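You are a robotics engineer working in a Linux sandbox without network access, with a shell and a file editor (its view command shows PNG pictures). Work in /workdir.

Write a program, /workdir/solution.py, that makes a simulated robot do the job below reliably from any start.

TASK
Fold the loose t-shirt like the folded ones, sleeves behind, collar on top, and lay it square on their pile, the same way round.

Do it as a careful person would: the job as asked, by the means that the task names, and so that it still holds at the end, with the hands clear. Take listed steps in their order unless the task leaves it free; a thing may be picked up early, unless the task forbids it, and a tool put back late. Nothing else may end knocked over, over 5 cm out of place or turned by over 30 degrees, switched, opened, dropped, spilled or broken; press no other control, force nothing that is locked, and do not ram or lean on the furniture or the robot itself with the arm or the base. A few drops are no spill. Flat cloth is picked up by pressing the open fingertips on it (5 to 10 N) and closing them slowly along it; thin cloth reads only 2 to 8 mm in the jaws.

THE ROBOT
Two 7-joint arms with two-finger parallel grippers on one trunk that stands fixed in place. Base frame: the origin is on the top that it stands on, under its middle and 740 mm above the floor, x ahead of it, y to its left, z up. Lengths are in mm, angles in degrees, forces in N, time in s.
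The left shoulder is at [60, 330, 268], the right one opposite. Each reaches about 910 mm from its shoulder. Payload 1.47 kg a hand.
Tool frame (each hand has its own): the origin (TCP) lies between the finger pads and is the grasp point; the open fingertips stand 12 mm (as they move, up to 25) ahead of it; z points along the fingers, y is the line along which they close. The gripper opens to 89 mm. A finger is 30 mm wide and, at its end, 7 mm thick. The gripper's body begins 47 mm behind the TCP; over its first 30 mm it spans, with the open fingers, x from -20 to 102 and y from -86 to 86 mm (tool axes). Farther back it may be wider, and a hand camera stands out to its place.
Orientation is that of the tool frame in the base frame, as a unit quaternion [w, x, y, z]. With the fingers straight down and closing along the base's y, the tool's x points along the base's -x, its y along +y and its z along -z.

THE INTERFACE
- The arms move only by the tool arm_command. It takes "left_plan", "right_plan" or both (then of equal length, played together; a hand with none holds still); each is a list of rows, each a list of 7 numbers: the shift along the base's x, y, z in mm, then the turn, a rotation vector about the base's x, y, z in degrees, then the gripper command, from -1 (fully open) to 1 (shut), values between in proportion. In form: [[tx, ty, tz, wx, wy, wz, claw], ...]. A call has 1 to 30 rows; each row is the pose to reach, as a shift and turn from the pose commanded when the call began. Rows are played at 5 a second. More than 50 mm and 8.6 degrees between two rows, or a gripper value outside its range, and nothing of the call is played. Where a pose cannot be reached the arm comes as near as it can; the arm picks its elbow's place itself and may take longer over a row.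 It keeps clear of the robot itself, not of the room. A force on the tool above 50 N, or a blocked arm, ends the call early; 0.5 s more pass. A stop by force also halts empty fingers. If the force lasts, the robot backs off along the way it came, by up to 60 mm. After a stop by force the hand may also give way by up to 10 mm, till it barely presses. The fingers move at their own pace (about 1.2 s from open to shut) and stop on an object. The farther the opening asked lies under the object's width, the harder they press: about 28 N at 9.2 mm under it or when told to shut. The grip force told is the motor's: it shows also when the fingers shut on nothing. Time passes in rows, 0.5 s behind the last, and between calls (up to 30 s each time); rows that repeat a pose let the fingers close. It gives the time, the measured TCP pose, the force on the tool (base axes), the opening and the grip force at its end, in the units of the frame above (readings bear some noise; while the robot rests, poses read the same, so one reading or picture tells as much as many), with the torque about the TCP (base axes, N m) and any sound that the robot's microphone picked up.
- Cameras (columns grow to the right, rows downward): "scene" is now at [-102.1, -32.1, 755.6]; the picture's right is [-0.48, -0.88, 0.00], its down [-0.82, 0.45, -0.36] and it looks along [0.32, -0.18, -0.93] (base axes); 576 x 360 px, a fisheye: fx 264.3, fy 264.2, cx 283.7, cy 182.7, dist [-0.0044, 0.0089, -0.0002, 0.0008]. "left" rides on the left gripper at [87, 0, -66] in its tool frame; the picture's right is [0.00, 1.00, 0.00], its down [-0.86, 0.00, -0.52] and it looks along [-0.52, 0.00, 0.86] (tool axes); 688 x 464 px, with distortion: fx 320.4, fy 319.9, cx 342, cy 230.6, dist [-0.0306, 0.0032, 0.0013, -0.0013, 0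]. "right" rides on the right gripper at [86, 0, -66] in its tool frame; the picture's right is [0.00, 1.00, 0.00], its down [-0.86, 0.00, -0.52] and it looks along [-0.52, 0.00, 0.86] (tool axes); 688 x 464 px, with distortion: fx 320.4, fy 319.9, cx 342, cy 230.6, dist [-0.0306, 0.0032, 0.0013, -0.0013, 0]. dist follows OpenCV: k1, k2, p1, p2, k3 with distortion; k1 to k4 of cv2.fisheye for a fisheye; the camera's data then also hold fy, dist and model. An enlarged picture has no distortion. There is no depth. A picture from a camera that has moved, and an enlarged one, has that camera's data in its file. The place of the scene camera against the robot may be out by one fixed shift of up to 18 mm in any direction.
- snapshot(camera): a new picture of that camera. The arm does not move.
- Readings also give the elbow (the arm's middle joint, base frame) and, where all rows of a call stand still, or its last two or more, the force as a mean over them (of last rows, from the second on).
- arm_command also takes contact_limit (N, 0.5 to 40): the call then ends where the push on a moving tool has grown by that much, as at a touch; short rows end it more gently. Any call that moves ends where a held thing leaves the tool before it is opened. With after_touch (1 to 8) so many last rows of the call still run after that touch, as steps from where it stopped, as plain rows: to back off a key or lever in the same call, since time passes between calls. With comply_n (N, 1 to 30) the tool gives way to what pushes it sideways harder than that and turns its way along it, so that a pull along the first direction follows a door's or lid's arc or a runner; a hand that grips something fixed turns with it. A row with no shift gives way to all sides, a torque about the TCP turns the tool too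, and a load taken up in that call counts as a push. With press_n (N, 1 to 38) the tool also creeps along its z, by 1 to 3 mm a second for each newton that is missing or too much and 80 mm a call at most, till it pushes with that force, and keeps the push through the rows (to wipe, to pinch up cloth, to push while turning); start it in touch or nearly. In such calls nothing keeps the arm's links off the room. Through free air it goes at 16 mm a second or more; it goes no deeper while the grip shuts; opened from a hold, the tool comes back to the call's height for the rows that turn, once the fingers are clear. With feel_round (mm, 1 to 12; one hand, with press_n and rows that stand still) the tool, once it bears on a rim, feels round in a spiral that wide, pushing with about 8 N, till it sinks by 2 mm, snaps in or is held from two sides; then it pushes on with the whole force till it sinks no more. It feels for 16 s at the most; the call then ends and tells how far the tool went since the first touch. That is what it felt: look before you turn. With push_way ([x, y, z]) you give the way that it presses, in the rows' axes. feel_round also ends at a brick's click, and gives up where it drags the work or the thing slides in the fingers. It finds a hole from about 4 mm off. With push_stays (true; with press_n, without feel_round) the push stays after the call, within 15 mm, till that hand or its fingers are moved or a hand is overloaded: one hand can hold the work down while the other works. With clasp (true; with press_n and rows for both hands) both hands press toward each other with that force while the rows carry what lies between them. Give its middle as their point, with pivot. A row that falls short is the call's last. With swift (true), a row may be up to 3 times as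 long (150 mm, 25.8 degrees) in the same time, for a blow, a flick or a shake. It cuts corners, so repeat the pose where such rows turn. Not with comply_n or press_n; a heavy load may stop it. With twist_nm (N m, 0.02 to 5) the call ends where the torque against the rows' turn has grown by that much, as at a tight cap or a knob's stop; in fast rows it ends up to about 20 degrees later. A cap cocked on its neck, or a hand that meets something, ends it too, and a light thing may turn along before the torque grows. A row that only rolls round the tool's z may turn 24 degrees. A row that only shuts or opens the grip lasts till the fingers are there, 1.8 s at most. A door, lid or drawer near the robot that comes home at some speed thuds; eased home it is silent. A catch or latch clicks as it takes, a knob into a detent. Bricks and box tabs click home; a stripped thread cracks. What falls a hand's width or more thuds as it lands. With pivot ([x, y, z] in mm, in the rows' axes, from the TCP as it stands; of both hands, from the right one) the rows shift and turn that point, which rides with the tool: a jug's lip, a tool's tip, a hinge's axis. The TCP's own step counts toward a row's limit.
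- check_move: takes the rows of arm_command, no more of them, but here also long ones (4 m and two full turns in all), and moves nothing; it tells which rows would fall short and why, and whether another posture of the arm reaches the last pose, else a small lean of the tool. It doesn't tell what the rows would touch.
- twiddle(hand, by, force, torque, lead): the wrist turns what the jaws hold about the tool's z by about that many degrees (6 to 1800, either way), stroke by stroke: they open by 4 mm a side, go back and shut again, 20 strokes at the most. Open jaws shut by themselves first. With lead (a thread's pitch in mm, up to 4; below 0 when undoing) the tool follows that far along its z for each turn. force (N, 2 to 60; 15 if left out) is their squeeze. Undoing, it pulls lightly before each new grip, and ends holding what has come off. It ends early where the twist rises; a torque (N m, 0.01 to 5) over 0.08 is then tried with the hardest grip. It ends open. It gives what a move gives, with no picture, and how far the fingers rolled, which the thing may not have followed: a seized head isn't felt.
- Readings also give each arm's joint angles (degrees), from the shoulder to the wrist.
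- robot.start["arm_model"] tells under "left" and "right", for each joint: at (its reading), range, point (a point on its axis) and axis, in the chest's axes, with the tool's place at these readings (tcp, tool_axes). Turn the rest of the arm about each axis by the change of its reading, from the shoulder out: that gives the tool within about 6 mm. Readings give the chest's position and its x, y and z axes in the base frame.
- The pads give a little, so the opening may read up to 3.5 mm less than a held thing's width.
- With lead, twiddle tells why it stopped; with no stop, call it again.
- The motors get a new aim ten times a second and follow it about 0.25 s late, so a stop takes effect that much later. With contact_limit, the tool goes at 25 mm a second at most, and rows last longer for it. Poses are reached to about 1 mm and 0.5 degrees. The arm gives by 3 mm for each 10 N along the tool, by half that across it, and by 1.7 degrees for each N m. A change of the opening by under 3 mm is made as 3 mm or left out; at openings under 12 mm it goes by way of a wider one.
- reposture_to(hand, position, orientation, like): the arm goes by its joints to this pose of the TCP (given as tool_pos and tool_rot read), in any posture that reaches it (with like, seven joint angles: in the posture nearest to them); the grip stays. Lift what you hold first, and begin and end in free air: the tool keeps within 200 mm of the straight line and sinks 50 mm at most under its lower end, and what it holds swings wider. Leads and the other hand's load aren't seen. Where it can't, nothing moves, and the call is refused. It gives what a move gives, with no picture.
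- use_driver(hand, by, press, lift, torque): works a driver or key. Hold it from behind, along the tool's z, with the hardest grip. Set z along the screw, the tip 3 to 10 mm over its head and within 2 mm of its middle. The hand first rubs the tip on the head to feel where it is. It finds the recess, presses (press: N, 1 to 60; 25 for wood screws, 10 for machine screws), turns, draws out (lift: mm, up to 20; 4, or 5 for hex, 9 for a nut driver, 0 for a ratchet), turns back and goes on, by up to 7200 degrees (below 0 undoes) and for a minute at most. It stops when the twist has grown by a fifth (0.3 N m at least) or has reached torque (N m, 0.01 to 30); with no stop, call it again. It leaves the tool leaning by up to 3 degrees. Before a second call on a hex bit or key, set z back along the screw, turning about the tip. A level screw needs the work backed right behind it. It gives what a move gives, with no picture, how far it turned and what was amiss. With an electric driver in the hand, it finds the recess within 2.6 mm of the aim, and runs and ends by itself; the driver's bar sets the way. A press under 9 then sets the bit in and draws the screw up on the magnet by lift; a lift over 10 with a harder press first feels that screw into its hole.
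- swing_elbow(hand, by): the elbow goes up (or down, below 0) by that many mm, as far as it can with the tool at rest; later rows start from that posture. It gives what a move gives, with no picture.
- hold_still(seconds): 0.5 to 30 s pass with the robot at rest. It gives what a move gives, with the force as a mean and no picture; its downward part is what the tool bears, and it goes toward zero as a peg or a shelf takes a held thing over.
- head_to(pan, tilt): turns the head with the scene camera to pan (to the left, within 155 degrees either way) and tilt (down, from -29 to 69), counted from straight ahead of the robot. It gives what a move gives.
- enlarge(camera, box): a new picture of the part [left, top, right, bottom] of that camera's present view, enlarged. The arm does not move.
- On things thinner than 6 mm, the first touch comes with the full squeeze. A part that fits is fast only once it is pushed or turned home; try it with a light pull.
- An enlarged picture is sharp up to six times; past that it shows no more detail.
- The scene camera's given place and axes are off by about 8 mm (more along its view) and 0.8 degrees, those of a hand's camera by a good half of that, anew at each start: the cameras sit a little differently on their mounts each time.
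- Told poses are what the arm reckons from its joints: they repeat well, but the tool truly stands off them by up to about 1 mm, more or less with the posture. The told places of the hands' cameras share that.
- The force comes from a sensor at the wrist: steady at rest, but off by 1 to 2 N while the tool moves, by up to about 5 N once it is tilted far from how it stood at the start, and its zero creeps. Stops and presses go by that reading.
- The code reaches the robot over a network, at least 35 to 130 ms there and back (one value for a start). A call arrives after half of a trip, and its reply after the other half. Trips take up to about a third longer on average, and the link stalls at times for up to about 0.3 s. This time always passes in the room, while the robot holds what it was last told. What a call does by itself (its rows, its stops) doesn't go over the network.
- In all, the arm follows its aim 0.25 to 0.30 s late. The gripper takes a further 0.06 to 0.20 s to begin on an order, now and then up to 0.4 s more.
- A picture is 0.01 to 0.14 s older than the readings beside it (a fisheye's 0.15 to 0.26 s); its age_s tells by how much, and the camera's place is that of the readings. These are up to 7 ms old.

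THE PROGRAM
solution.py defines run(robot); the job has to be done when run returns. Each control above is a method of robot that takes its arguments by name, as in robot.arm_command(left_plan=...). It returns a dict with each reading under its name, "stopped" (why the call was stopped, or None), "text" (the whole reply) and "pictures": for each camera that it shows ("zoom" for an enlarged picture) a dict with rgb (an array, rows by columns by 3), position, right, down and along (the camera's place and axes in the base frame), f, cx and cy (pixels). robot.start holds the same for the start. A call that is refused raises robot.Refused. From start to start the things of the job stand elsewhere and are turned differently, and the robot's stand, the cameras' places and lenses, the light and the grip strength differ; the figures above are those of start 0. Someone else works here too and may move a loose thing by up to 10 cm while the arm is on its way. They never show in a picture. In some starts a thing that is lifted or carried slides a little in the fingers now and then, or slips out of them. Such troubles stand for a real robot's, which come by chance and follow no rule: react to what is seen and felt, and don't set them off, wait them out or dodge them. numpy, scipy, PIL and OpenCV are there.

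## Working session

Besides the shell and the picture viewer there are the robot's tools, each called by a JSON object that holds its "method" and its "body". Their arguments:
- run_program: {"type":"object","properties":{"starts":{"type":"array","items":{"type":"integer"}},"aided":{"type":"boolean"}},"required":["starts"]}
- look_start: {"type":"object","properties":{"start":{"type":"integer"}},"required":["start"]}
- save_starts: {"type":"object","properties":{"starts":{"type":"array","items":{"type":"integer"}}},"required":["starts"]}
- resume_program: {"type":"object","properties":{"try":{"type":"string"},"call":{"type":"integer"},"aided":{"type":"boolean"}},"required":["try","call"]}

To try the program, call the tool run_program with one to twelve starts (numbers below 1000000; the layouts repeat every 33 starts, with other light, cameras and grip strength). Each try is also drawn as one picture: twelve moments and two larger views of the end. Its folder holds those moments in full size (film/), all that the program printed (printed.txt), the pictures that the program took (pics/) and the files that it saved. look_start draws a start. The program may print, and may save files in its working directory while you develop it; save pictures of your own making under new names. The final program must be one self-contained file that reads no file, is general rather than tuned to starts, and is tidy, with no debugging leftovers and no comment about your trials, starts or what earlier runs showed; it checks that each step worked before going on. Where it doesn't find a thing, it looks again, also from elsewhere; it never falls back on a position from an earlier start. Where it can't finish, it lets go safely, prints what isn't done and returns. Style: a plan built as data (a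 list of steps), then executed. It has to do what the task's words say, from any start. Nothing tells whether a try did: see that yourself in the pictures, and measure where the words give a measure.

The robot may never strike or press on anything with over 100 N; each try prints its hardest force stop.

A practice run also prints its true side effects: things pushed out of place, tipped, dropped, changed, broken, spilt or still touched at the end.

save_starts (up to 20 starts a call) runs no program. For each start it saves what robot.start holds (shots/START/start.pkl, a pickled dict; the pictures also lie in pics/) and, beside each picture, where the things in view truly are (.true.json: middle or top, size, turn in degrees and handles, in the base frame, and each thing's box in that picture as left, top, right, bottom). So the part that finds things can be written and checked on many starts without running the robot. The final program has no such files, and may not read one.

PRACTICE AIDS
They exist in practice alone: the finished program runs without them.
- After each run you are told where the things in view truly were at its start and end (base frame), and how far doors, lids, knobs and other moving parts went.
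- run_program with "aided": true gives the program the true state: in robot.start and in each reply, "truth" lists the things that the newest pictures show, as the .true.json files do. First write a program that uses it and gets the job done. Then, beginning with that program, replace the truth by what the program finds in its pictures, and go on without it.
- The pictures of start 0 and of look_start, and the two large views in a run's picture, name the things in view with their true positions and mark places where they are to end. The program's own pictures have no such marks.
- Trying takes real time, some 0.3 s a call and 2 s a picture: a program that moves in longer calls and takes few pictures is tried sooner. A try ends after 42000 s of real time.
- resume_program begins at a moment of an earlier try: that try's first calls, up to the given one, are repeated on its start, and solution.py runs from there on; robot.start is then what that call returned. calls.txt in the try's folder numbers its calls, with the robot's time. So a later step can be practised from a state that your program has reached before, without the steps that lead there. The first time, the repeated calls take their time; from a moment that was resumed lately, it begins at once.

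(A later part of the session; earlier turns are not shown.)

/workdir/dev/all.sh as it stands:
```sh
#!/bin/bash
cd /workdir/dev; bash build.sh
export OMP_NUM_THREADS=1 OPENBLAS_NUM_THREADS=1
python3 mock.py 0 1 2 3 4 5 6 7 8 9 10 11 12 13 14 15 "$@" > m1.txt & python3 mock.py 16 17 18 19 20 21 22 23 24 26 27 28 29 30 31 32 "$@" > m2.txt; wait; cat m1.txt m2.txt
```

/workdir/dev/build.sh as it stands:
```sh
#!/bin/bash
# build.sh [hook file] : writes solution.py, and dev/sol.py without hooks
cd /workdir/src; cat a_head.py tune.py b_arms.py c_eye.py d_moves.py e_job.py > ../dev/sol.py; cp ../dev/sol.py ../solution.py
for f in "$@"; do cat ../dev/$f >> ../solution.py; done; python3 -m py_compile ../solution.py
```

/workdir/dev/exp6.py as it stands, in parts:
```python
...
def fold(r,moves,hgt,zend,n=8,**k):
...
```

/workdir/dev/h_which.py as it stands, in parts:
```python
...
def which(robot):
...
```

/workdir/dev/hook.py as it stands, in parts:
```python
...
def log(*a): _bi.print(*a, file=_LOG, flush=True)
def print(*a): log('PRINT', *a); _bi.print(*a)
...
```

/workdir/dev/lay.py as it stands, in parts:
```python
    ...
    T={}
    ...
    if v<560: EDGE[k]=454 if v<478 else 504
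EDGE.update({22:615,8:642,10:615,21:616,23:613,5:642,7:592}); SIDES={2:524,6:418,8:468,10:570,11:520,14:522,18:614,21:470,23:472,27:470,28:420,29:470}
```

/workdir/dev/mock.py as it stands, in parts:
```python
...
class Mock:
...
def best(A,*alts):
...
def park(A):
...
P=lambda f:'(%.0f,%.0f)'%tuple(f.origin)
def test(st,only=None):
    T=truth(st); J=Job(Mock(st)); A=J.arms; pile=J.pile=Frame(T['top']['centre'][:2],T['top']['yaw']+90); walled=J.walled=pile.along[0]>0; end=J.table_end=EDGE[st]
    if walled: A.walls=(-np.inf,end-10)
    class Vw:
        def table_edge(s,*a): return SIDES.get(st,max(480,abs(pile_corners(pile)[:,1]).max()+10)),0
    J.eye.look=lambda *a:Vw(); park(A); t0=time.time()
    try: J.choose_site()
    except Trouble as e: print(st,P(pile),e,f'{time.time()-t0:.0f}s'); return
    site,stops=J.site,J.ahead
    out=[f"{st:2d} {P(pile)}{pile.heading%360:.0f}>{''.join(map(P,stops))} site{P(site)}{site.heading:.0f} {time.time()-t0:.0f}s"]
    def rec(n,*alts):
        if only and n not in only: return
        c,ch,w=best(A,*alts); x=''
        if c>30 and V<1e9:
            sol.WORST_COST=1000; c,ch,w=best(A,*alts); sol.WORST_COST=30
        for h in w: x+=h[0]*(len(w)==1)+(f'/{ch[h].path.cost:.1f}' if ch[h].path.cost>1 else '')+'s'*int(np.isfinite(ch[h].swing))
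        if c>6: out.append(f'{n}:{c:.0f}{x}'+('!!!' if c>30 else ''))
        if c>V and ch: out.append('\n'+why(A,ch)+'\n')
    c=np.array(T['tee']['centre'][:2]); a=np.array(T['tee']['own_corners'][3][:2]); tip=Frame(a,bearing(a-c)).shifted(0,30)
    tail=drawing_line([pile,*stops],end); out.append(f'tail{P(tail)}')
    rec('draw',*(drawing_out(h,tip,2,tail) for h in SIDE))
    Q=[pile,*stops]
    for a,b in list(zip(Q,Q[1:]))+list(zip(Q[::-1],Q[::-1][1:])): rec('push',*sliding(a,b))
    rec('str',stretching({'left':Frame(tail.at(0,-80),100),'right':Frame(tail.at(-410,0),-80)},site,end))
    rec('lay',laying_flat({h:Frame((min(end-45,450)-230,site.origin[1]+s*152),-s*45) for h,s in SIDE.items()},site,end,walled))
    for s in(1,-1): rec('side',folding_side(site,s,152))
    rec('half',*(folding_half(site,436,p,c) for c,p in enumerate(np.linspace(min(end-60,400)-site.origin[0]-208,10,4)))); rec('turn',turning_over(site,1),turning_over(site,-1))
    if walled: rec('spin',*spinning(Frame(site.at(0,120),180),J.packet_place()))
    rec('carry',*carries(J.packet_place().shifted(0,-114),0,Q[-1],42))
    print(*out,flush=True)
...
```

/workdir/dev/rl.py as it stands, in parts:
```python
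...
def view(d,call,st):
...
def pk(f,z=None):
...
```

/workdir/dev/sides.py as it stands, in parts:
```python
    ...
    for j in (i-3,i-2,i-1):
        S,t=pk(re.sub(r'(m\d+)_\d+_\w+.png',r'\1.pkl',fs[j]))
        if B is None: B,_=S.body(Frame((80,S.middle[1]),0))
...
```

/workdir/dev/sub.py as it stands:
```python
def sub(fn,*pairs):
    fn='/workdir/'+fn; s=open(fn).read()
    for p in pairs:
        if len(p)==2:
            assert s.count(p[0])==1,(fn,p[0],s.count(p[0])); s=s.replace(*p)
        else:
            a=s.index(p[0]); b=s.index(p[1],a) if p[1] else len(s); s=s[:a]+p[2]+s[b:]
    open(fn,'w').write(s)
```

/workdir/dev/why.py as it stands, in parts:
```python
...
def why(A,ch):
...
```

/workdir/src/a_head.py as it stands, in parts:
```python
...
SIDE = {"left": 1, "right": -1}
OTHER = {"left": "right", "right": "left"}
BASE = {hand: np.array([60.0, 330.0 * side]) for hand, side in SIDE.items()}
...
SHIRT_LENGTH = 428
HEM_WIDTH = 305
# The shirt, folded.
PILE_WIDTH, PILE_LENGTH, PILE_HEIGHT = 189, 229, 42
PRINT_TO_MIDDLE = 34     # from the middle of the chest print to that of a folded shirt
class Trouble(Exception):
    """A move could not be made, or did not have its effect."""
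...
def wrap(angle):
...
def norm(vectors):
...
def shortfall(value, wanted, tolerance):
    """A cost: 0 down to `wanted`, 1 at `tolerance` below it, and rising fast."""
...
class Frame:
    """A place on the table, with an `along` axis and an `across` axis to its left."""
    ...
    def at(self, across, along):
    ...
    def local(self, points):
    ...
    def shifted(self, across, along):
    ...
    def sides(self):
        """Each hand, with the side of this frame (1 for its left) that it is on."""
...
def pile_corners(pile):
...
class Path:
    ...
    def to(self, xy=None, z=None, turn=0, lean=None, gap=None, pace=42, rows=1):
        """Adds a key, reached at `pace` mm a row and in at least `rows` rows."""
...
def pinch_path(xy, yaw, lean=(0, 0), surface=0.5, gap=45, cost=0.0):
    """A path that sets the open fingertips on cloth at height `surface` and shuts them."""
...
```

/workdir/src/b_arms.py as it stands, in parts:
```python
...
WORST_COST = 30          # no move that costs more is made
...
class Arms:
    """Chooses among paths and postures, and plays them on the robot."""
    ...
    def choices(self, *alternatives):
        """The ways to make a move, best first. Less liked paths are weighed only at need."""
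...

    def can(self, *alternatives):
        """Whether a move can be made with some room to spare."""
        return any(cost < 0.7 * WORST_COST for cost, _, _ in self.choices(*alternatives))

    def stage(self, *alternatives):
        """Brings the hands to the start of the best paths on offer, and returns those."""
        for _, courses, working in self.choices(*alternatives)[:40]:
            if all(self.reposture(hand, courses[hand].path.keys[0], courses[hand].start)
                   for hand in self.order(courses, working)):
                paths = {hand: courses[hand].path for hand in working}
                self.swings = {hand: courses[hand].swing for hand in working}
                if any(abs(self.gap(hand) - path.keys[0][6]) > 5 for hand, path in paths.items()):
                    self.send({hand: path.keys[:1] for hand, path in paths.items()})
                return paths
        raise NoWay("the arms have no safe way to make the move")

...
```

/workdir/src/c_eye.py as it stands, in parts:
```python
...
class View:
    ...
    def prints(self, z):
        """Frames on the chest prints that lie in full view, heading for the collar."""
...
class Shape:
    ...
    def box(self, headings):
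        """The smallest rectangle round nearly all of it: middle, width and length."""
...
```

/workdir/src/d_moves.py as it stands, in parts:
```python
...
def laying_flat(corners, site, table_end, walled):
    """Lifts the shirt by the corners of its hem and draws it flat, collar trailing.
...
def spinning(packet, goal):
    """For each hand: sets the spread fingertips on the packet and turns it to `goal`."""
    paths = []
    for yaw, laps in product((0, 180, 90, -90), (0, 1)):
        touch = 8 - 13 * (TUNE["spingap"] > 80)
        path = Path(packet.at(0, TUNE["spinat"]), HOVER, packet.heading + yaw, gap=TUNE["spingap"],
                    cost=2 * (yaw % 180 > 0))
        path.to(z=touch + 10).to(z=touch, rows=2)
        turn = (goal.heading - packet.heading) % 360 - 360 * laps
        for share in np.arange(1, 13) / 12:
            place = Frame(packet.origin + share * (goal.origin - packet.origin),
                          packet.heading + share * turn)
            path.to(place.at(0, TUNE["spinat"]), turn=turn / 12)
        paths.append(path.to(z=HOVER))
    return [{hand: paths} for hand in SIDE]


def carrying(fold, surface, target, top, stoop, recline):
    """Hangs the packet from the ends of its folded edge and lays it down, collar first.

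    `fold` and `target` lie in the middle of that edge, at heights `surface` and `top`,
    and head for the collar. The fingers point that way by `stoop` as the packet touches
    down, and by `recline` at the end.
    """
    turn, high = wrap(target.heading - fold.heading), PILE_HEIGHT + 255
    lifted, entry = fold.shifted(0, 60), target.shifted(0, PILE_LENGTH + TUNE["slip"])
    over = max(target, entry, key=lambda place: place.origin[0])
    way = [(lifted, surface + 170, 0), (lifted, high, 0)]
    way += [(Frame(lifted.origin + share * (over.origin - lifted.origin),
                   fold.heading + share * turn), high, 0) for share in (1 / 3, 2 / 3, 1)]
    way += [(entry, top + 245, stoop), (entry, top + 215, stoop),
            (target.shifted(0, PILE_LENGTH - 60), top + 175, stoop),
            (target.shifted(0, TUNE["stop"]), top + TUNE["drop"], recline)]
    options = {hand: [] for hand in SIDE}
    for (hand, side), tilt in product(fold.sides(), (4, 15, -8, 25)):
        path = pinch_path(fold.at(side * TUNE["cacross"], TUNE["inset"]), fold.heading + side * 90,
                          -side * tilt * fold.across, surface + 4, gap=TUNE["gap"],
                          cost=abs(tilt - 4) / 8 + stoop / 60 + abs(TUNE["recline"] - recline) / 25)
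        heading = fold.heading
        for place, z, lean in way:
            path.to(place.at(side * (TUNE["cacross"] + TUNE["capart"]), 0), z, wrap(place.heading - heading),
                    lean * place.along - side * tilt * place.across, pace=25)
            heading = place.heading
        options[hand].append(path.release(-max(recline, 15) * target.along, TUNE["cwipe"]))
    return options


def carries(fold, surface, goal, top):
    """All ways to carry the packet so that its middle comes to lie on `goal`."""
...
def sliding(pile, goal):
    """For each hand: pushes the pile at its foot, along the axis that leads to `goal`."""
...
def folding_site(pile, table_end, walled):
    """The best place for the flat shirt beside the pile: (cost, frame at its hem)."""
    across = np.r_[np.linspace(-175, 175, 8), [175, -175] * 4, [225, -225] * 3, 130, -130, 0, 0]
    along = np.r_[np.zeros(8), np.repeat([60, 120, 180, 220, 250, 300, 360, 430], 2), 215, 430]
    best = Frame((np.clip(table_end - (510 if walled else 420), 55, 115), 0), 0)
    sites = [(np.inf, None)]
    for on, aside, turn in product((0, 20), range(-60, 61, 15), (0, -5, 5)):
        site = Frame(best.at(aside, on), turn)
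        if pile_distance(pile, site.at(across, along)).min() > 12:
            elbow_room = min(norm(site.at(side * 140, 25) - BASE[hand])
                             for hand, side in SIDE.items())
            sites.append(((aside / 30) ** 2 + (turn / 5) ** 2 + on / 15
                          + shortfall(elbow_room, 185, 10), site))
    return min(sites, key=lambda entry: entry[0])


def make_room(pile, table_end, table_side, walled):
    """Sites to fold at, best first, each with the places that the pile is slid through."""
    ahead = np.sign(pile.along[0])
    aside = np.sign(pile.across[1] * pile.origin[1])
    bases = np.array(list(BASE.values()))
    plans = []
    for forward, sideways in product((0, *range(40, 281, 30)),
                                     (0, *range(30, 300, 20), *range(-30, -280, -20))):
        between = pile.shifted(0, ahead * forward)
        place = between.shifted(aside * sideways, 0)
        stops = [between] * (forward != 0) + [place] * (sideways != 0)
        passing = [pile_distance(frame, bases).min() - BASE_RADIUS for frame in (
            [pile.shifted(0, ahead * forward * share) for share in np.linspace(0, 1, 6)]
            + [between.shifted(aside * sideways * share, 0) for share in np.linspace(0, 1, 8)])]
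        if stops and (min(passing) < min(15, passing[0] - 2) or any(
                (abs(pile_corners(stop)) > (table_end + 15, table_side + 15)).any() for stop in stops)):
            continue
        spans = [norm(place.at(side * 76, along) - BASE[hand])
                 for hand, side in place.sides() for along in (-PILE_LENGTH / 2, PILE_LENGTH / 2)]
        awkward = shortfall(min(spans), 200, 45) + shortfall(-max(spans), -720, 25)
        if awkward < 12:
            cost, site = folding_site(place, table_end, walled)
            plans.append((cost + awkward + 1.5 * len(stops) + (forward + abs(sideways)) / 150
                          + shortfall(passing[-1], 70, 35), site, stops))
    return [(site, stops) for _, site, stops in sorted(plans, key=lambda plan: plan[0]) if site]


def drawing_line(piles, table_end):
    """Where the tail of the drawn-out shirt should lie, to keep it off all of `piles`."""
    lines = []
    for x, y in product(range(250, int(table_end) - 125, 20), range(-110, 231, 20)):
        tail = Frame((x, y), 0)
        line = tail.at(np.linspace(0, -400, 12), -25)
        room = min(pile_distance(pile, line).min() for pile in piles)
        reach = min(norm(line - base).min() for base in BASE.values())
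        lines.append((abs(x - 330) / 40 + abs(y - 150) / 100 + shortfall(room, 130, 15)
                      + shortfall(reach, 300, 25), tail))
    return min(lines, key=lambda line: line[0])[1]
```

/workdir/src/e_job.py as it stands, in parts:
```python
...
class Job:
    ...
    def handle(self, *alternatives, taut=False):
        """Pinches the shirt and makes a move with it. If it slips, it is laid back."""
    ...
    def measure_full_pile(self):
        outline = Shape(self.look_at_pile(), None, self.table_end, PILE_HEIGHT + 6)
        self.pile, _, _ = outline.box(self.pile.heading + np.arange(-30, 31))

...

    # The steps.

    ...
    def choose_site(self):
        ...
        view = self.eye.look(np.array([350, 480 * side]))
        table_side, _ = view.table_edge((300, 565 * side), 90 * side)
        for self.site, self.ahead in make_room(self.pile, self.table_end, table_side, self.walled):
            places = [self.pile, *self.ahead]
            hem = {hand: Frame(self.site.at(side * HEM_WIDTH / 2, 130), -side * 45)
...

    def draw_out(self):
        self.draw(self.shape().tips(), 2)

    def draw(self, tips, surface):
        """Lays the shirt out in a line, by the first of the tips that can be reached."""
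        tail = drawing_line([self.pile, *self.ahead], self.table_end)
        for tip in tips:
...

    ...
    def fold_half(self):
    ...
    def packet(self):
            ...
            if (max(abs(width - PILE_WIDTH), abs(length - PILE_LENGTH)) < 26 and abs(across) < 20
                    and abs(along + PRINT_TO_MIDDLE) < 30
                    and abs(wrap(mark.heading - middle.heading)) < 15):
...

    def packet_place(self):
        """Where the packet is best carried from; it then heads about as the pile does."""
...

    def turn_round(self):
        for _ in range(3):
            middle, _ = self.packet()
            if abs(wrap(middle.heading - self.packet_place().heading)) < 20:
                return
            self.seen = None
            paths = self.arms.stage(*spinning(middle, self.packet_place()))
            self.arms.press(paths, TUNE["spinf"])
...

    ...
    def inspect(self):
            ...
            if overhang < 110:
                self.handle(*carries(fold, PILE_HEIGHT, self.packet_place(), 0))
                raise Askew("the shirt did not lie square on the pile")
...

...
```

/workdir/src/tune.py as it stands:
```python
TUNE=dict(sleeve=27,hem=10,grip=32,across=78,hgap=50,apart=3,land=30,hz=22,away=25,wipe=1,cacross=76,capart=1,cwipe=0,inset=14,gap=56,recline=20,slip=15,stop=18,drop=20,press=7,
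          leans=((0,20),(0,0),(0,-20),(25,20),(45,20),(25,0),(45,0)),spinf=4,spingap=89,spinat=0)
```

```bash
cd /workdir/dev; python3 - <<'E'
from sub import sub
sub('src/d_moves.py',('    over = max(target, entry','    way = [','    over = target.shifted(0, PILE_LENGTH / 2)\n'),
('''    for (hand, side), tilt in product(fold.sides(), (4, 15, -8, 25)):
''','''    for (hand, side), (tilt, later) in product(fold.sides(), (
            (4, 4), (15, 15), (-8, -8), (4, 25), (15, 38), (4, -15))):
'''),
('cost=abs(tilt - 4) / 8 + stoop','cost=abs(tilt - 4) / 8 + abs(later - tilt) / 12 + stoop'),
('''        for place, z, lean in way:
            path.to(place.at(side * (TUNE''','''        for (place, z, lean), slant in zip(way, np.interp(range(9), (1, 4), (tilt, later))):
            path.to(place.at(side * (TUNE'''),
('side * tilt * place.across','side * slant * place.across'),
('int(table_end) - 125, 20), range(-110, 231, 20)','int(table_end) - (150 if walled else 100), 20), range(-110, 311, 20)'),('def drawing_line(piles, table_end)','def drawing_line(piles, table_end, walled)'),
('shortfall(reach, 300, 25)','shortfall(reach, 300, 15)'))
sub('src/e_job.py',('*self.ahead], self.table_end)','*self.ahead], self.table_end, self.walled)'),
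('90 * side)\n','90 * side)\n        table_side = max(table_side, abs(pile_corners(self.pile)[:, 1]).max())\n'))
sub('dev/mock.py',('stops],end)','stops],end,walled)'))
sub('dev/lay.py',('SIDES={2:','SIDES={30:722,19:722,22:672,2:'))
E
bash build.sh; cat > dbg.py <<'E'
from mock import *
sol.WORST_COST=300
for w,h,x,y in eval(sys.argv[1]):
  A=Arms(Mock(0))
  if w: A.walls=(-np.inf,605)
  park(A); fold=Frame((330,0),0) if w else Frame((395,0),180); sg=-1 if w else 1
  pile=Frame((x,sg*y),fold.heading+h); c,ch,_=best(A,*carries(fold,0,pile,42))
  print(w,h,x,y,'%.0f'%c); 
  if ch and c>12: print(why(A,ch))
E
export OMP_NUM_THREADS=1; python3 dbg.py "(0,34,300,300),(0,34,340,300),(0,34,340,380),(0,20,300,400),(0,-23,250,450)" > m1.txt & python3 dbg.py "(1,16,250,340),(1,16,290,400),(1,-13,273,402),(1,0,260,450)" >m2.txt; wait; cat m1.txt m2.txt
```

```text
0 34 300 300 15
   left c8.0 swnan yaw90 pc3.1 q0[ 87. -12. -49. 138.  -8.  48. 134.]: err=0.9(c1 key1) | lim=0.6(c4 key9 q[ 61. -57. -47. 140.   0. 117. 165.])
   right c7.4 swnan yaw-90 pc4.8 q0[ -7. -15.  39. 143.  32.  45.  99.]: j6=15.6(c2 key3) | wall=16.6(c2 key5) | j4=43.4(c2 key11)
0 34 340 300 22
   left c10.3 sw40 yaw90 pc2.8 q0[119. -38. -76. 136. -41.  59. 158.]: lim=0.6(c3 key3 q[ 141.  -36. -109.  140.  -54.   38.  165.])
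   right c11.8 swnan yaw-90 pc4.5 q0[ -7. -15.  39. 143.  32.  45.  99.]: j6=15.6(c2 key3) | wall=16.6(c2 key5) | j4=37.2(c7 key15)
0 34 340 380 22
   left c15.6 swnan yaw90 pc3.2 q0[113. -29. -73. 137. -31.  54. 151.]: sing=0.3(c5 key4 q[129. -19. -94. 144. -27.  35. 148.]) | lim=0.5(c7 key10 q[ 57. -75. -23. 149. -26. 118. 168.]) | wall=14.1(c4 key10)
   right c6.2 swnan yaw-90 pc4.9 q0[ 33. -12.   0. 144.  19.  41. 109.]: j6=19.1(c1 key3)
0 20 300 400 13
   left c7.3 swnan yaw90 pc2.8 q0[119. -38. -76. 136. -41.  59. 158.]: lim=0.6(c3 key3 q[ 141.  -36. -109.  140.  -54.   38.  165.])
   right c5.8 swnan yaw-90 pc4.5 q0[ 33. -12.   0. 144.  19.  41. 109.]: j6=19.1(c1 key3)
0 -23 250 450 108
   left c2.5 swnan yaw90 pc0.8 q0[ 87. -12. -49. 138.  -8.  48. 134.]: err=0.9(c1 key1)
   right c55.2 swnan yaw-90 pc2.1 q0[ -7. -15.  39. 143.  32.  45.  99.]: j6=15.6(c2 key3) | wall=16.6(c2 key5) | sing=0.3(c5 key7 q[-33. -19.  90. 103.  27.  64. 153.]) | lim=-0.3(c40 key8 q[-86. -55. 124.  33.  45.  88. 179.]) | j4=33.4(c11 key8) | err=1.0(c1 key8)
   apart -6 row48/70 balls 3,20
1 16 250 340 69
   left c24.4 sw-20 yaw90 pc4.9 q0[-12. -25.  46. 148.  42.  49.  95.]: j6=13.5(c3 key3) | err=1.5(c2 key1) | sing=0.2(c13 key8 q[-20. -11.  92. 117.  23.  25. 164.]) | lim=0.7(c3 key8 q[-20. -11.  92. 117.  23.  25. 164.]) | mast=9.0(c11 key12)
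   right c3.2 swnan yaw-90 pc1.6 q0[ 75. -16. -34. 144.  -8.  47. 137.]: err=1.0(c1 key1)
   apart -2 row65/67 balls 15,2
1 16 290 400 30
   left c7.7 sw-40 yaw90 pc3.0 q0[-33. -41.  63. 146.  58.  63.  84.]: sing=0.4(c1 key4 q[-52. -26.  92. 149.  68.  41.  75.])
   right c2.4 swnan yaw-90 pc1.6 q0[ 40. -14.   0. 144.   4.  47. 127.]: 
   apart 8 row66/67 balls 17,3
1 -13 273 402 9
1 0 260 450 51
   left c8.8 swnan yaw90 pc4.9 q0[ 36. -18.   0. 150.  19.  40. 112.]: j6=12.2(c3 key12)
   right c2.4 swnan yaw-90 pc1.6 q0[ 40. -14.   0. 144.   4.  47. 127.]: 
   apart -1 row69/70 balls 17,3
```

```bash
cd /workdir/dev; python3 - <<'E'
from sub import sub
sub('src/d_moves.py',('        spans = [norm(place','        if awkward','''        grips = [(hand, place.at(side * 76, along * PILE_LENGTH / 2))
                 for hand, side in place.sides() for along in (1, -1)]
        own = [norm(grip - BASE[hand]) for hand, grip in grips]
        other = [norm(grip - BASE[OTHER[hand]]) for hand, grip in grips]
        awkward = (shortfall(min(own), 150, 30) + shortfall(min(other), 190, 30)
                   + shortfall(-max(own), -740, 35))
'''),('shortfall(passing[-1], 70, 35), site','shortfall(passing[-1], 50, 35), site'))
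E
timeout 575 bash all.sh 2>&1 | cut -c1-200 | sed -E 's/ tail\([^)]*\)//; s#/[0-9.]+##g'
```

```text
 0 (274,341)193> site(55,0)0 8s lay:8 carry:9
 1 (321,390)170> site(84,0)0 9s lay:7 carry:7
 2 (253,151)191>(351,170)(319,337) site(84,0)0 10s lay:7 carry:8
 3 (198,157)189>(356,182)(329,350) site(84,0)0 9s carry:8
 4 (279,409)175> site(84,0)0 20s carry:10
 5 (275,-282)357>(273,-312) site(115,15)0 43s carry:7
 6 (190,120)180>(350,120)(350,330) site(84,-15)0 12s lay:8 carry:7
 7 (106,-542)359>(356,-546)(359,-356) site(82,0)0 10s push:12r half:10
 8 (221,-165)2>(351,-160)(358,-350) site(115,0)0 11s carry:6
 9 (166,545)157>(313,482)(302,455) site(55,0)0 43s draw:8l str:7 lay:14 carry:17
10 (285,-226)23>(367,-419) site(105,0)0 14s half:7 carry:10s
11 (271,268)193>(255,336) site(55,0)0 20s draw:18r lay:14 carry:11
12 (167,511)171>(325,486) site(55,0)0 21s str:7 lay:14 carry:8
13 (185,550)160>(307,506) site(55,0)0 14s str:7 lay:14 carry:16
14 (259,145)176>(359,138)(373,348) site(84,0)0 11s lay:9
15 (169,523)198>(207,535)(272,336) site(55,0)0 16s push:17l str:6 lay:14 carry:10
16 (321,382)184> site(84,0)0 9s carry:8
17 (318,222)161>(367,364) site(84,0)0 10s
18 (275,258)152>(355,408) site(84,0)0 10s lay:7 carry:9
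19 (252,482)175>(382,471)(372,361) site(84,0)0 11s
20 (212,513)167>(368,477)(357,428) site(84,0)0 12s lay:10 carry:7
21 (217,-117)27>(386,-31)(418,-93) site(106,0)-5 16s push:12l half:7 carry:10
22 (273,-402)347>(289,-334) site(105,0)0 11s half:9 carry:7
23 (219,-143)16>(260,-287) site(103,15)5 49s half:7 carry:10
24 (300,341)158> site(84,-15)0 17s lay:8 carry:10
26 (295,279)179>(296,329) site(84,-15)0 17s carry:7
27 (266,210)200>(304,224)(280,289) site(55,-15)-5 43s draw:7r str:12 lay:13 side:7 carry:15
28 (233,68)165>(301,50)(370,311) site(84,-15)-5 12s lay:8
29 (216,169)188>(315,183)(294,331) site(55,0)0 10s str:8s lay:14
30 (281,512) there is no room to fold the shirt 39s
31 (237,141)171>(336,125)(372,353) site(84,0)0 11s lay:7
32 (265,154)160>(337,351) site(84,-15)0 9s lay:8 carry:8
```

```bash
cd /workdir/dev; python3 - <<'E'
from sub import sub
sub('src/d_moves.py',('    across = np.r_[np.linspace','    best = Frame','''    along = np.array([0, 60, 120, 180, 220, 250, 300, 360, 430])[:, None]
    across = np.outer([175] * 5 + [225] * 3 + [130], np.linspace(-1, 1, 8))
'''))
E
bash build.sh; cat > dbg.py <<'E'
from mock import *
A=Arms(Mock(30)); park(A); pile=Frame((281,512),214)
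for site,stops in make_room(pile,504,722,False)[:7]:
    Q=[pile,*stops]
    print(P(site),*map(P,stops),[round(min(99,best(A,*sliding(a,b))[0])) for a,b in (*zip(Q,stops),*zip(stops,Q))],best(A,*carries(Frame((399,site.origin[1]),180),0,Q[-1],42))[0])
E
export OMP_NUM_THREADS=1; python3 mock.py 21 & python3 dbg.py; wait
```

```text
21 (217,-117)27>(279,-85)(411,-344) site(106,0)5 15s tail(450,310) push:12l half:7/3.0/3.0 carry:19/3.0s/2.8
(84,0) (365,388) [0, 0] 27.081387546193962
(84,0) (354,404) [0, 0] inf
(84,0) (343,421) [0, 0] inf
```

```bash
cd /workdir/dev; python3 - <<'E'
from sub import sub
sub('src/d_moves.py',('    for (hand, side), (tilt, later) in','        path = pinch_path(fold','''    tilts = (4, 4), (15, 15), (-8, -8), (4, 25), (15, 38), (4, -15)
    lags = (0, 0.6) if abs(turn) > 10 else (0,)
    for (hand, side), (tilt, later), lag in product(fold.sides(), tilts, lags):
'''),('abs(later - tilt) / 12 + stoop','abs(later - tilt) / 12 + lag * abs(turn) / 10 + stoop'),
('z, wrap(place.heading - heading),','z, (1 - lag) * wrap(place.heading - heading),'),
('(table_end + 15, table_side + 15)','(table_end + (-20 if walled else 30), table_side + 25)'))
sub('src/b_arms.py',('    def can(self','    def stage','''    def cost(self, *alternatives):
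        return min((cost for cost, _, _ in self.choices(*alternatives)), default=np.inf)

'''))
sub('src/e_job.py',('        for self.site, self.ahead in make_room','    def draw_out','''        plans = []
        for site, stops in make_room(self.pile, self.table_end, table_side, self.walled)[:15]:
            plans.append((self.difficulty(site, stops), site, stops))
            if plans[-1][0] < WORST_COST / 2:
                break
        if not plans:
            raise Trouble("there is no room to fold the shirt")
        _, self.site, self.ahead = min(plans, key=lambda plan: plan[0])

'''),
('    # The steps.','''    def difficulty(self, site, stops):
        """The cost of the hardest move if the pile is slid through `stops`."""
        places = [self.pile, *stops]
        hem = {hand: Frame(site.at(side * HEM_WIDTH / 2, 130), -side * 45)
               for hand, side in SIDE.items()}
        fold = packet_place(site, self.table_end, self.walled).shifted(0, -PILE_LENGTH / 2)
        moves = [sliding(*slide) for slide in (*zip(places, stops), *zip(stops, places))]
        moves += [[laying_flat(hem, site, self.table_end, self.walled)],
                  carries(fold, 0, places[-1], PILE_HEIGHT)]
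        return max(self.arms.cost(*move) for move in moves)

    # The steps.'''),
('    def packet_place','    def turn_round',''),
('        for _ in range(3):\n            middle, _','        goal = packet_place(self.site, self.table_end, self.walled)\n        for _ in range(3):\n            middle, _'),
('self.packet_place().heading','goal.heading'),('middle, self.packet_place()','middle, goal'),
('                self.handle(*carries(fold, PILE_HEIGHT, self.packet_place(), 0))','                place = packet_place(self.site, self.table_end, self.walled)\n                self.handle(*carries(fold, PILE_HEIGHT, place, 0))'))
sub('src/d_moves.py',('def make_room','''def packet_place(site, table_end, walled):
    """Where the packet is best carried from; it then heads about as the pile does."""
    if walled:
        return Frame((table_end - 175, site.origin[1]), 0)
    return Frame((min(table_end - 175, 285), site.origin[1]), 180)


def make_room'''))
s=open('mock.py').read().replace('J.packet_place()','packet_place(site,end,walled)'); open('mock.py','w').write(s)
E
cat > h_var.py <<'E'
def setup(r):
    s=which(r)
    if s in (10,): TUNE.update(spinat=-60)
    if s in (7,): TUNE.update(spinf=8)
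    log('TUNE',s,TUNE); G['limit']=4500
E
bash build.sh hook.py h_which.py h_var.py; export OMP_NUM_THREADS=1; python3 mock.py 21 23 carry & python3 mock.py 30 27 carry; wait; cat > dbg.py <<'E'
from rl import *
for f in sorted(glob.glob('/workdir/runs/01[67]_start*/m*fold_half.png')):
    S,t=pk(re.sub(r'(m\d+)_\d+_\w+.png',r'\1.pkl',f),15)
    for mark in S.view.prints(20):
        if norm(mark.origin-S.middle)>120: continue
        m,w,l=S.box(mark.heading+np.arange(-30,31)); print(f.split('/')[-2],'%.0f %.0f'%(w,l),np.round(m.local(mark.origin)),'%.0f'%wrap(mark.heading-m.heading),end=' | ')
E
python3 dbg.py
```

```text
21 (217,-117)27>(253,-99)(384,-357) site(106,0)0 22s tail(450,310) carry:11/5.0/3.2
30 (281,512)214>(376,371) site(84,-15)0 76s tail(390,90) carry:19/5.2/4.9
27 (266,210)200>(332,234)(294,337) site(55,0)0 12s tail(350,-10) carry:8/2.8/3.0
23 (219,-143)16>(315,-115)(384,-356) site(103,15)0 262s tail(450,310) carry:8/3.5/2.4
016_start19 179 235 [1. 1.] -2 | 016_start21 171 244 [-4. -6.] 1 | 016_start22 187 232 [ -9. -10.] 1 | 016_start28 177 214 [-4.  7.] 1 | 016_start3 209 178 [20.  8.] -30 | 016_start30 177 206 [-7.  7.] 2 | 016_start5 173 239 [-2. -5.] -1 | 017_start0 184 233 [1. 1.] 0 | 017_start1 181 234 [1. 5.] 1 | 017_start16 182 228 [ 1. -3.] 5 | 017_start17 184 205 [  0. -20.] 3 | 017_start18 171 237 [2. 5.] -3 | 017_start24 189 207 [-16. -10.] 3 | 017_start3 183 229 [ 1. -1.] 2 | 017_start4 176 226 [-0.  1.] 6 | 017_start6 186 234 [-3.  0.] 1 | 017_start6 185 235 [-3. -7.] 2 | 
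```

```bash
cd /workdir/dev; python3 - <<'E'
from sub import sub
sub('src/e_job.py',('abs(along + PRINT_TO_MIDDLE) < 30','abs(length / 2 - along - PRINT_TO_COLLAR) < 17'))
sub('src/a_head.py',('HEM_WIDTH = 305\n','HEM_WIDTH = 305\nPRINT_TO_COLLAR = 120\n'))
sub('src/tune.py',('land=30','land=26'))
E
bash build.sh hook.py h_which.py h_var.py
```

```text
(no output)
```

{"method": "run_program", "body": {"starts": [4,5,7,9,10,11,15,17,21,24,27,30], "aided": true}}

```text
start 4: the program ran to its end; ended at 117 s after 46 calls; force stops 0; side effects: none; picture: runs/018_start4/film.png
truly, at the start (base frame, mm): embroidered red t-shirt middle [310.0, 123.0, 26.0], its own corners (two of the hem, then the upper outer ends) [[296.0, 136.0, 1.0], [304.0, 69.0, 1.0], [310.0, 28.0, 5.0], [279.0, 217.0, 1.0]], the middle of its top edge [264.0, 17.0, 1.0], 24% lying open; folded red t-shirt middle [279.0, 409.0, 31.0], turned 85.0 degrees; folded red t-shirt middle [281.0, 410.0, 10.0], turned 82.0 degrees
truly, at the end (base frame, mm): embroidered red t-shirt middle [325.0, -46.0, 18.0], its own corners (two of the hem, then the upper outer ends) [[400.0, -58.0, 2.0], [320.0, 30.0, 1.0], [279.0, 153.0, 1.0], [351.0, -240.0, 8.0]], the middle of its top edge [375.0, -22.0, 13.0], 29% lying open
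Setback while trying to make room to fold: the arms have no safe way to make the move.
Setback while trying to make room to fold: the arms have no safe way to make the move.
Setback while trying to make room to fold: the arms have no safe way to make the move.
Setback while trying to make room to fold: the arms have no safe way to make the move.
Setback while trying to make room to fold: the arms have no safe way to make the move.
Setback while trying to make room to fold: the arms have no safe way to make the move.
Setback while trying to make room to fold: the arms have no safe way to make the move.
Setback while trying to make room to fold: the arms have no safe way to make the move.
Setback while trying to make room to fold: the arms have no safe way to make the move.
Setback while trying to make room to fold: the arms have no safe way to make the move.
Setback while trying to make room to fold: the arms have no safe way to make the move.
Setback while trying to make room to fold: the arms have no safe way to make the move.
Not done: make room to fold; spread the shirt out face down; fold the left side in; fold the right side in; fold the shoulders to the hem; turn the shirt the pile's way round; lay the shirt on the pile; check that it lies square; put the pile back; take the hands away.

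start 5: the program ran to its end; ended at 362 s after 146 calls; force stops 0; side effects: none; picture: runs/018_start5/film.png
truly, at the start (base frame, mm): embroidered red t-shirt middle [197.0, 46.0, 26.0], its own corners (two of the hem, then the upper outer ends) [[215.0, 42.0, 1.0], [173.0, 94.0, 1.0], [146.0, 126.0, 5.0], [273.0, -17.0, 1.0]], the middle of its top edge [179.0, 160.0, 1.0], 24% lying open; folded red t-shirt middle [275.0, -282.0, 31.0], turned -93.0 degrees; folded red t-shirt middle [273.0, -282.0, 10.0], turned -96.0 degrees
truly, at the end (base frame, mm): embroidered red t-shirt middle [251.0, -292.0, 54.0], its own corners (two of the hem, then the upper outer ends) [[315.0, -236.0, 44.0], [318.0, -306.0, 52.0], [315.0, -360.0, 53.0], [296.0, -178.0, 52.0]], the middle of its top edge [373.0, -317.0, 43.0], 30% lying open; folded red t-shirt middle [273.0, -292.0, 31.0], turned -91.0 degrees; folded red t-shirt middle [272.0, -291.0, 10.0], turned -93.0 degrees
Setback while trying to fold the shoulders to the hem: stopped in row 4 (right hand): the held thing left the tool; the commanded pose is now the measured one.
The shirt is folded and lies on the pile.

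start 7: the program ran to its end; ended at 612 s after 167 calls; force stops 0; side effects: tee pile was pushed out of place; picture: runs/018_start7/film.png
truly, at the start (base frame, mm): embroidered red t-shirt middle [167.0, -159.0, 26.0], its own corners (two of the hem, then the upper outer ends) [[183.0, -170.0, 1.0], [164.0, -106.0, 1.0], [151.0, -66.0, 5.0], [213.0, -247.0, 1.0]], the middle of its top edge [195.0, -48.0, 1.0], 24% lying open; folded red t-shirt middle [106.0, -542.0, 31.0], turned -91.0 degrees; folded red t-shirt middle [104.0, -540.0, 10.0], turned -94.0 degrees
truly, at the end (base frame, mm): embroidered red t-shirt middle [407.0, 2.0, 13.0], its own corners (two of the hem, then the upper outer ends) [[475.0, 22.0, 9.0], [477.0, -18.0, 11.0], [420.0, -108.0, 7.0], [452.0, 62.0, 11.0]], the middle of its top edge [529.0, 3.0, 2.0], 27% lying open; folded red t-shirt middle [270.0, -362.0, 31.0], turned -72.0 degrees; folded red t-shirt middle [256.0, -366.0, 10.0], turned -73.0 degrees
Setback while trying to fold the shoulders to the hem: a hand fell short of its aim.
Setback while letting go: a hand fell short of its aim.
Setback while trying to lay the shirt on the pile: the arms have no safe way to make the move.
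Setback while trying to lay the shirt on the pile: the arms have no safe way to make the move.
Setback while trying to lay the shirt on the pile: the arms have no safe way to make the move.
Setback while trying to lay the shirt on the pile: the arms have no safe way to make the move.
Setback while trying to lay the shirt on the pile: the arms have no safe way to make the move.
Setback while trying to lay the shirt on the pile: the arms have no safe way to make the move.
Setback while trying to lay the shirt on the pile: the arms have no safe way to make the move.
Setback while trying to lay the shirt on the pile: the arms have no safe way to make the move.
Setback while trying to lay the shirt on the pile: the arms have no safe way to make the move.
Setback while trying to lay the shirt on the pile: the arms have no safe way to make the move.
Setback while trying to lay the shirt on the pile: the arms have no safe way to make the move.
Not done: lay the shirt on the pile; check that it lies square; put the pile back; take the hands away.

start 9: the program ran to its end; ended at 340 s after 131 calls; force stops 0; side effects: none; picture: runs/018_start9/film.png
truly, at the start (base frame, mm): embroidered red t-shirt middle [182.0, 151.0, 26.0], its own corners (two of the hem, then the upper outer ends) [[163.0, 155.0, 1.0], [204.0, 102.0, 1.0], [230.0, 69.0, 5.0], [107.0, 216.0, 1.0]], the middle of its top edge [196.0, 37.0, 1.0], 24% lying open; folded red t-shirt middle [166.0, 545.0, 31.0], turned 67.0 degrees; folded red t-shirt middle [168.0, 537.0, 10.0], turned 65.0 degrees
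truly, at the end (base frame, mm): embroidered red t-shirt middle [164.0, 527.0, 57.0], its own corners (two of the hem, then the upper outer ends) [[92.0, 500.0, 43.0], [128.0, 544.0, 50.0], [103.0, 601.0, 43.0], [122.0, 470.0, 55.0]], the middle of its top edge [40.0, 543.0, 42.0], 30% lying open; folded red t-shirt middle [174.0, 527.0, 10.0], turned 76.0 degrees
The shirt is folded and lies on the pile.

start 10: the program ran to its end; ended at 355 s after 138 calls; force stops 0; side effects: none; picture: runs/018_start10/film.png
truly, at the start (base frame, mm): embroidered red t-shirt middle [218.0, 79.0, 26.0], its own corners (two of the hem, then the upper outer ends) [[235.0, 73.0, 1.0], [200.0, 130.0, 1.0], [178.0, 165.0, 5.0], [285.0, 7.0, 1.0]], the middle of its top edge [215.0, 194.0, 1.0], 24% lying open; folded red t-shirt middle [285.0, -226.0, 31.0], turned -67.0 degrees; folded red t-shirt middle [282.0, -224.0, 10.0], turned -69.0 degrees
truly, at the end (base frame, mm): embroidered red t-shirt middle [259.0, -257.0, 57.0], its own corners (two of the hem, then the upper outer ends) [[293.0, -205.0, 48.0], [315.0, -269.0, 54.0], [375.0, -283.0, 49.0], [235.0, -181.0, 47.0]], the middle of its top edge [350.0, -188.0, 44.0], 29% lying open; folded red t-shirt middle [282.0, -243.0, 31.0], turned -60.0 degrees; folded red t-shirt middle [288.0, -258.0, 10.0], turned -57.0 degrees
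Setback while trying to put the pile back: the arms have no safe way to make the move.
Setback while trying to put the pile back: the arms have no safe way to make the move.
Setback while trying to put the pile back: the arms have no safe way to make the move.
Setback while trying to put the pile back: the arms have no safe way to make the move.
Setback while trying to put the pile back: the arms have no safe way to make the move.
Setback while trying to put the pile back: the arms have no safe way to make the move.
Setback while trying to put the pile back: the arms have no safe way to make the move.
Setback while trying to put the pile back: the arms have no safe way to make the move.
Setback while trying to put the pile back: the arms have no safe way to make the move.
Setback while trying to put the pile back: the arms have no safe way to make the move.
Setback while trying to put the pile back: the arms have no safe way to make the move.
Setback while trying to put the pile back: the arms have no safe way to make the move.
Not done: put the pile back; take the hands away.

start 11: the program ran to its end; ended at 219 s after 117 calls; force stops 0; side effects: none; picture: runs/018_start11/film.png
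truly, at the start (base frame, mm): embroidered red t-shirt middle [168.0, -120.0, 26.0], its own corners (two of the hem, then the upper outer ends) [[149.0, -116.0, 1.0], [191.0, -168.0, 1.0], [217.0, -201.0, 5.0], [92.0, -56.0, 1.0]], the middle of its top edge [184.0, -234.0, 1.0], 24% lying open; folded red t-shirt middle [271.0, 268.0, 31.0], turned 103.0 degrees
truly, at the end (base frame, mm): embroidered red t-shirt middle [299.0, -201.0, 19.0], its own corners (two of the hem, then the upper outer ends) [[305.0, -27.0, 2.0], [333.0, -34.0, 9.0], [333.0, -190.0, 34.0], [360.0, -166.0, 7.0]], the middle of its top edge [352.0, -321.0, 25.0], 31% lying open
Setback while trying to make room to fold: the arms have no safe way to make the move.
Setback while trying to make room to fold: the arms have no safe way to make the move.
Setback while trying to make room to fold: the arms have no safe way to make the move.
Setback while trying to make room to fold: the arms have no safe way to make the move.
Setback while trying to make room to fold: the arms have no safe way to make the move.
Setback while trying to make room to fold: the arms have no safe way to make the move.
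Setback while trying to make room to fold: the arms have no safe way to make the move.
Setback while trying to make room to fold: the arms have no safe way to make the move.
Setback while trying to make room to fold: the arms have no safe way to make the move.
Setback while trying to make room to fold: the arms have no safe way to make the move.
Setback while trying to make room to fold: the arms have no safe way to make the move.
Setback while trying to make room to fold: the arms have no safe way to make the move.
Not done: make room to fold; spread the shirt out face down; fold the left side in; fold the right side in; fold the shoulders to the hem; turn the shirt the pile's way round; lay the shirt on the pile; check that it lies square; put the pile back; take the hands away.

start 15: the program ran to its end; ended at 178 s after 77 calls; force stops 0; side effects: none; picture: runs/018_start15/film.png
truly, at the start (base frame, mm): embroidered red t-shirt middle [274.0, 198.0, 26.0], its own corners (two of the hem, then the upper outer ends) [[260.0, 211.0, 1.0], [268.0, 144.0, 1.0], [275.0, 103.0, 5.0], [242.0, 291.0, 1.0]], the middle of its top edge [229.0, 92.0, 1.0], 24% lying open; folded red t-shirt middle [169.0, 523.0, 31.0], turned 108.0 degrees; folded red t-shirt middle [171.0, 517.0, 10.0], turned 105.0 degrees
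truly, at the end (base frame, mm): embroidered red t-shirt middle [310.0, -70.0, 18.0], its own corners (two of the hem, then the upper outer ends) [[402.0, -45.0, 7.0], [307.0, -26.0, 1.0], [267.0, 121.0, 1.0], [331.0, -260.0, 5.0]], the middle of its top edge [374.0, -52.0, 20.0], 31% lying open; folded red t-shirt middle [169.0, 523.0, 31.0], turned 108.0 degrees; folded red t-shirt middle [171.0, 517.0, 10.0], turned 105.0 degrees
Setback while trying to make room to fold: a hand fell short of its aim.
Setback while trying to make room to fold: a hand fell short of its aim.
Setback while trying to make room to fold: a hand fell short of its aim.
Setback while trying to make room to fold: a hand fell short of its aim.
Setback while trying to make room to fold: a hand fell short of its aim.
Setback while trying to make room to fold: a hand fell short of its aim.
Setback while trying to make room to fold: a hand fell short of its aim.
Setback while trying to make room to fold: a hand fell short of its aim.
Setback while trying to make room to fold: a hand fell short of its aim.
Setback while trying to make room to fold: a hand fell short of its aim.
Setback while trying to make room to fold: a hand fell short of its aim.
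Setback while trying to make room to fold: a hand fell short of its aim.
Not done: make room to fold; spread the shirt out face down; fold the left side in; fold the right side in; fold the shoulders to the hem; turn the shirt the pile's way round; lay the shirt on the pile; check that it lies square; put the pile back; take the hands away.

start 17: the program ran to its end; ended at 295 s after 122 calls; force stops 0; side effects: none; picture: runs/018_start17/film.png
truly, at the start (base frame, mm): embroidered red t-shirt middle [239.0, -104.0, 26.0], its own corners (two of the hem, then the upper outer ends) [[220.0, -106.0, 1.0], [274.0, -144.0, 1.0], [309.0, -168.0, 5.0], [148.0, -64.0, 1.0]], the middle of its top edge [286.0, -209.0, 1.0], 24% lying open; folded red t-shirt middle [318.0, 222.0, 31.0], turned 71.0 degrees; folded red t-shirt middle [320.0, 216.0, 10.0], turned 68.0 degrees
truly, at the end (base frame, mm): embroidered red t-shirt middle [346.0, 218.0, 56.0], its own corners (two of the hem, then the upper outer ends) [[294.0, 231.0, 51.0], [292.0, 263.0, 47.0], [289.0, 302.0, 43.0], [319.0, 183.0, 57.0]], the middle of its top edge [223.0, 228.0, 47.0], 29% lying open
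The shirt is folded and lies on the pile.

start 21: the program ran to its end; ended at 319 s after 547 calls; force stops 0; side effects: none; picture: runs/018_start21/film.png
truly, at the start (base frame, mm): embroidered red t-shirt middle [169.0, 118.0, 26.0], its own corners (two of the hem, then the upper outer ends) [[188.0, 115.0, 1.0], [143.0, 164.0, 1.0], [114.0, 195.0, 5.0], [249.0, 59.0, 1.0]], the middle of its top edge [146.0, 230.0, 1.0], 24% lying open; folded red t-shirt middle [217.0, -117.0, 31.0], turned -63.0 degrees; folded red t-shirt middle [214.0, -118.0, 10.0], turned -66.0 degrees
truly, at the end (base frame, mm): embroidered red t-shirt middle [406.0, 103.0, 18.0], its own corners (two of the hem, then the upper outer ends) [[481.0, 88.0, 2.0], [408.0, 196.0, 1.0], [373.0, 322.0, 9.0], [437.0, -82.0, 10.0]], the middle of its top edge [472.0, 115.0, 15.0], 32% lying open; folded red t-shirt middle [217.0, -117.0, 31.0], turned -63.0 degrees
Setback while trying to make room to fold: stopped in row 2 (left hand): the arm was blocked (arm near the other arm); the commanded pose is now the measured one.
Setback while trying to make room to fold: a hand fell short of its aim.
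Setback while trying to make room to fold: the arms have no safe way to make the move.
Setback while trying to make room to fold: the arms have no safe way to make the move.
Setback while trying to make room to fold: the arms have no safe way to make the move.
Setback while trying to make room to fold: the arms have no safe way to make the move.
Setback while trying to make room to fold: the arms have no safe way to make the move.
Setback while trying to make room to fold: the arms have no safe way to make the move.
Setback while trying to make room to fold: the arms have no safe way to make the move.
Setback while trying to make room to fold: the arms have no safe way to make the move.
Setback while trying to make room to fold: the arms have no safe way to make the move.
Setback while trying to make room to fold: the arms have no safe way to make the move.
Not done: make room to fold; spread the shirt out face down; fold the left side in; fold the right side in; fold the shoulders to the hem; turn the shirt the pile's way round; lay the shirt on the pile; check that it lies square; put the pile back; take the hands away.

start 24: the program ran to its end; ended at 301 s after 123 calls; force stops 0; side effects: none; picture: runs/018_start24/film.png
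truly, at the start (base frame, mm): embroidered red t-shirt middle [303.0, 35.0, 26.0], its own corners (two of the hem, then the upper outer ends) [[286.0, 44.0, 1.0], [312.0, -18.0, 1.0], [329.0, -56.0, 5.0], [248.0, 117.0, 1.0]], the middle of its top edge [288.0, -79.0, 1.0], 24% lying open; folded red t-shirt middle [300.0, 341.0, 31.0], turned 68.0 degrees; folded red t-shirt middle [302.0, 333.0, 10.0], turned 65.0 degrees
truly, at the end (base frame, mm): embroidered red t-shirt middle [321.0, 334.0, 56.0], its own corners (two of the hem, then the upper outer ends) [[254.0, 344.0, 52.0], [297.0, 367.0, 52.0], [266.0, 400.0, 43.0], [278.0, 279.0, 53.0]], the middle of its top edge [207.0, 367.0, 43.0], 29% lying open; folded red t-shirt middle [311.0, 348.0, 10.0], turned 73.0 degrees
The shirt is folded and lies on the pile.

start 27: the program ran to its end; ended at 411 s after 172 calls; force stops 0; side effects: none; picture: runs/018_start27/film.png
truly, at the start (base frame, mm): embroidered red t-shirt middle [245.0, -201.0, 26.0], its own corners (two of the hem, then the upper outer ends) [[227.0, -196.0, 1.0], [264.0, -251.0, 1.0], [288.0, -286.0, 5.0], [175.0, -131.0, 1.0]], the middle of its top edge [251.0, -316.0, 1.0], 24% lying open; folded red t-shirt middle [266.0, 210.0, 31.0], turned 110.0 degrees; folded red t-shirt middle [268.0, 206.0, 10.0], turned 107.0 degrees
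truly, at the end (base frame, mm): embroidered red t-shirt middle [283.0, 242.0, 55.0], its own corners (two of the hem, then the upper outer ends) [[241.0, 195.0, 51.0], [215.0, 259.0, 49.0], [187.0, 252.0, 43.0], [292.0, 150.0, 46.0]], the middle of its top edge [176.0, 187.0, 43.0], 30% lying open; folded red t-shirt middle [272.0, 231.0, 31.0], turned 114.0 degrees; folded red t-shirt middle [277.0, 237.0, 10.0], turned 115.0 degrees
Setback while trying to spread the shirt out face down: stopped in row 1 (right hand): the held thing left the tool; the commanded pose is now the measured one.
Setback while trying to spread the shirt out face down: stopped in row 1 (right hand): the held thing left the tool; the commanded pose is now the measured one.
Setback while trying to put the pile back: stopped in row 3 (left hand): the arm was blocked; the commanded pose is now the measured one.
Setback while trying to put the pile back: the arms have no safe way to make the move.
Setback while trying to put the pile back: the arms have no safe way to make the move.
Setback while trying to put the pile back: the arms have no safe way to make the move.
Setback while trying to put the pile back: the arms have no safe way to make the move.
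Setback while trying to put the pile back: the arms have no safe way to make the move.
Setback while trying to put the pile back: the arms have no safe way to make the move.
Setback while trying to put the pile back: the arms have no safe way to make the move.
Setback while trying to put the pile back: the arms have no safe way to make the move.
Setback while trying to put the pile back: the arms have no safe way to make the move.
Not done: put the pile back; take the hands away.

start 30: the program ran to its end; ended at 684 s after 267 calls; force stops 0; side effects: tee pile was pushed out of place; picture: runs/018_start30/film.png
truly, at the start (base frame, mm): embroidered red t-shirt middle [338.0, 103.0, 26.0], its own corners (two of the hem, then the upper outer ends) [[320.0, 106.0, 1.0], [362.0, 55.0, 1.0], [390.0, 23.0, 5.0], [262.0, 165.0, 1.0]], the middle of its top edge [357.0, -11.0, 1.0], 24% lying open; folded red t-shirt middle [281.0, 512.0, 31.0], turned 124.0 degrees; folded red t-shirt middle [286.0, 514.0, 10.0], turned 121.0 degrees
truly, at the end (base frame, mm): embroidered red t-shirt middle [415.0, 36.0, 18.0], its own corners (two of the hem, then the upper outer ends) [[350.0, 84.0, 5.0], [247.0, -34.0, 2.0], [457.0, -152.0, 18.0], [412.0, 139.0, 1.0]], the middle of its top edge [412.0, 48.0, 38.0], 39% lying open
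Setback while trying to spread the shirt out face down: the cloth slipped out of the fingers.
```

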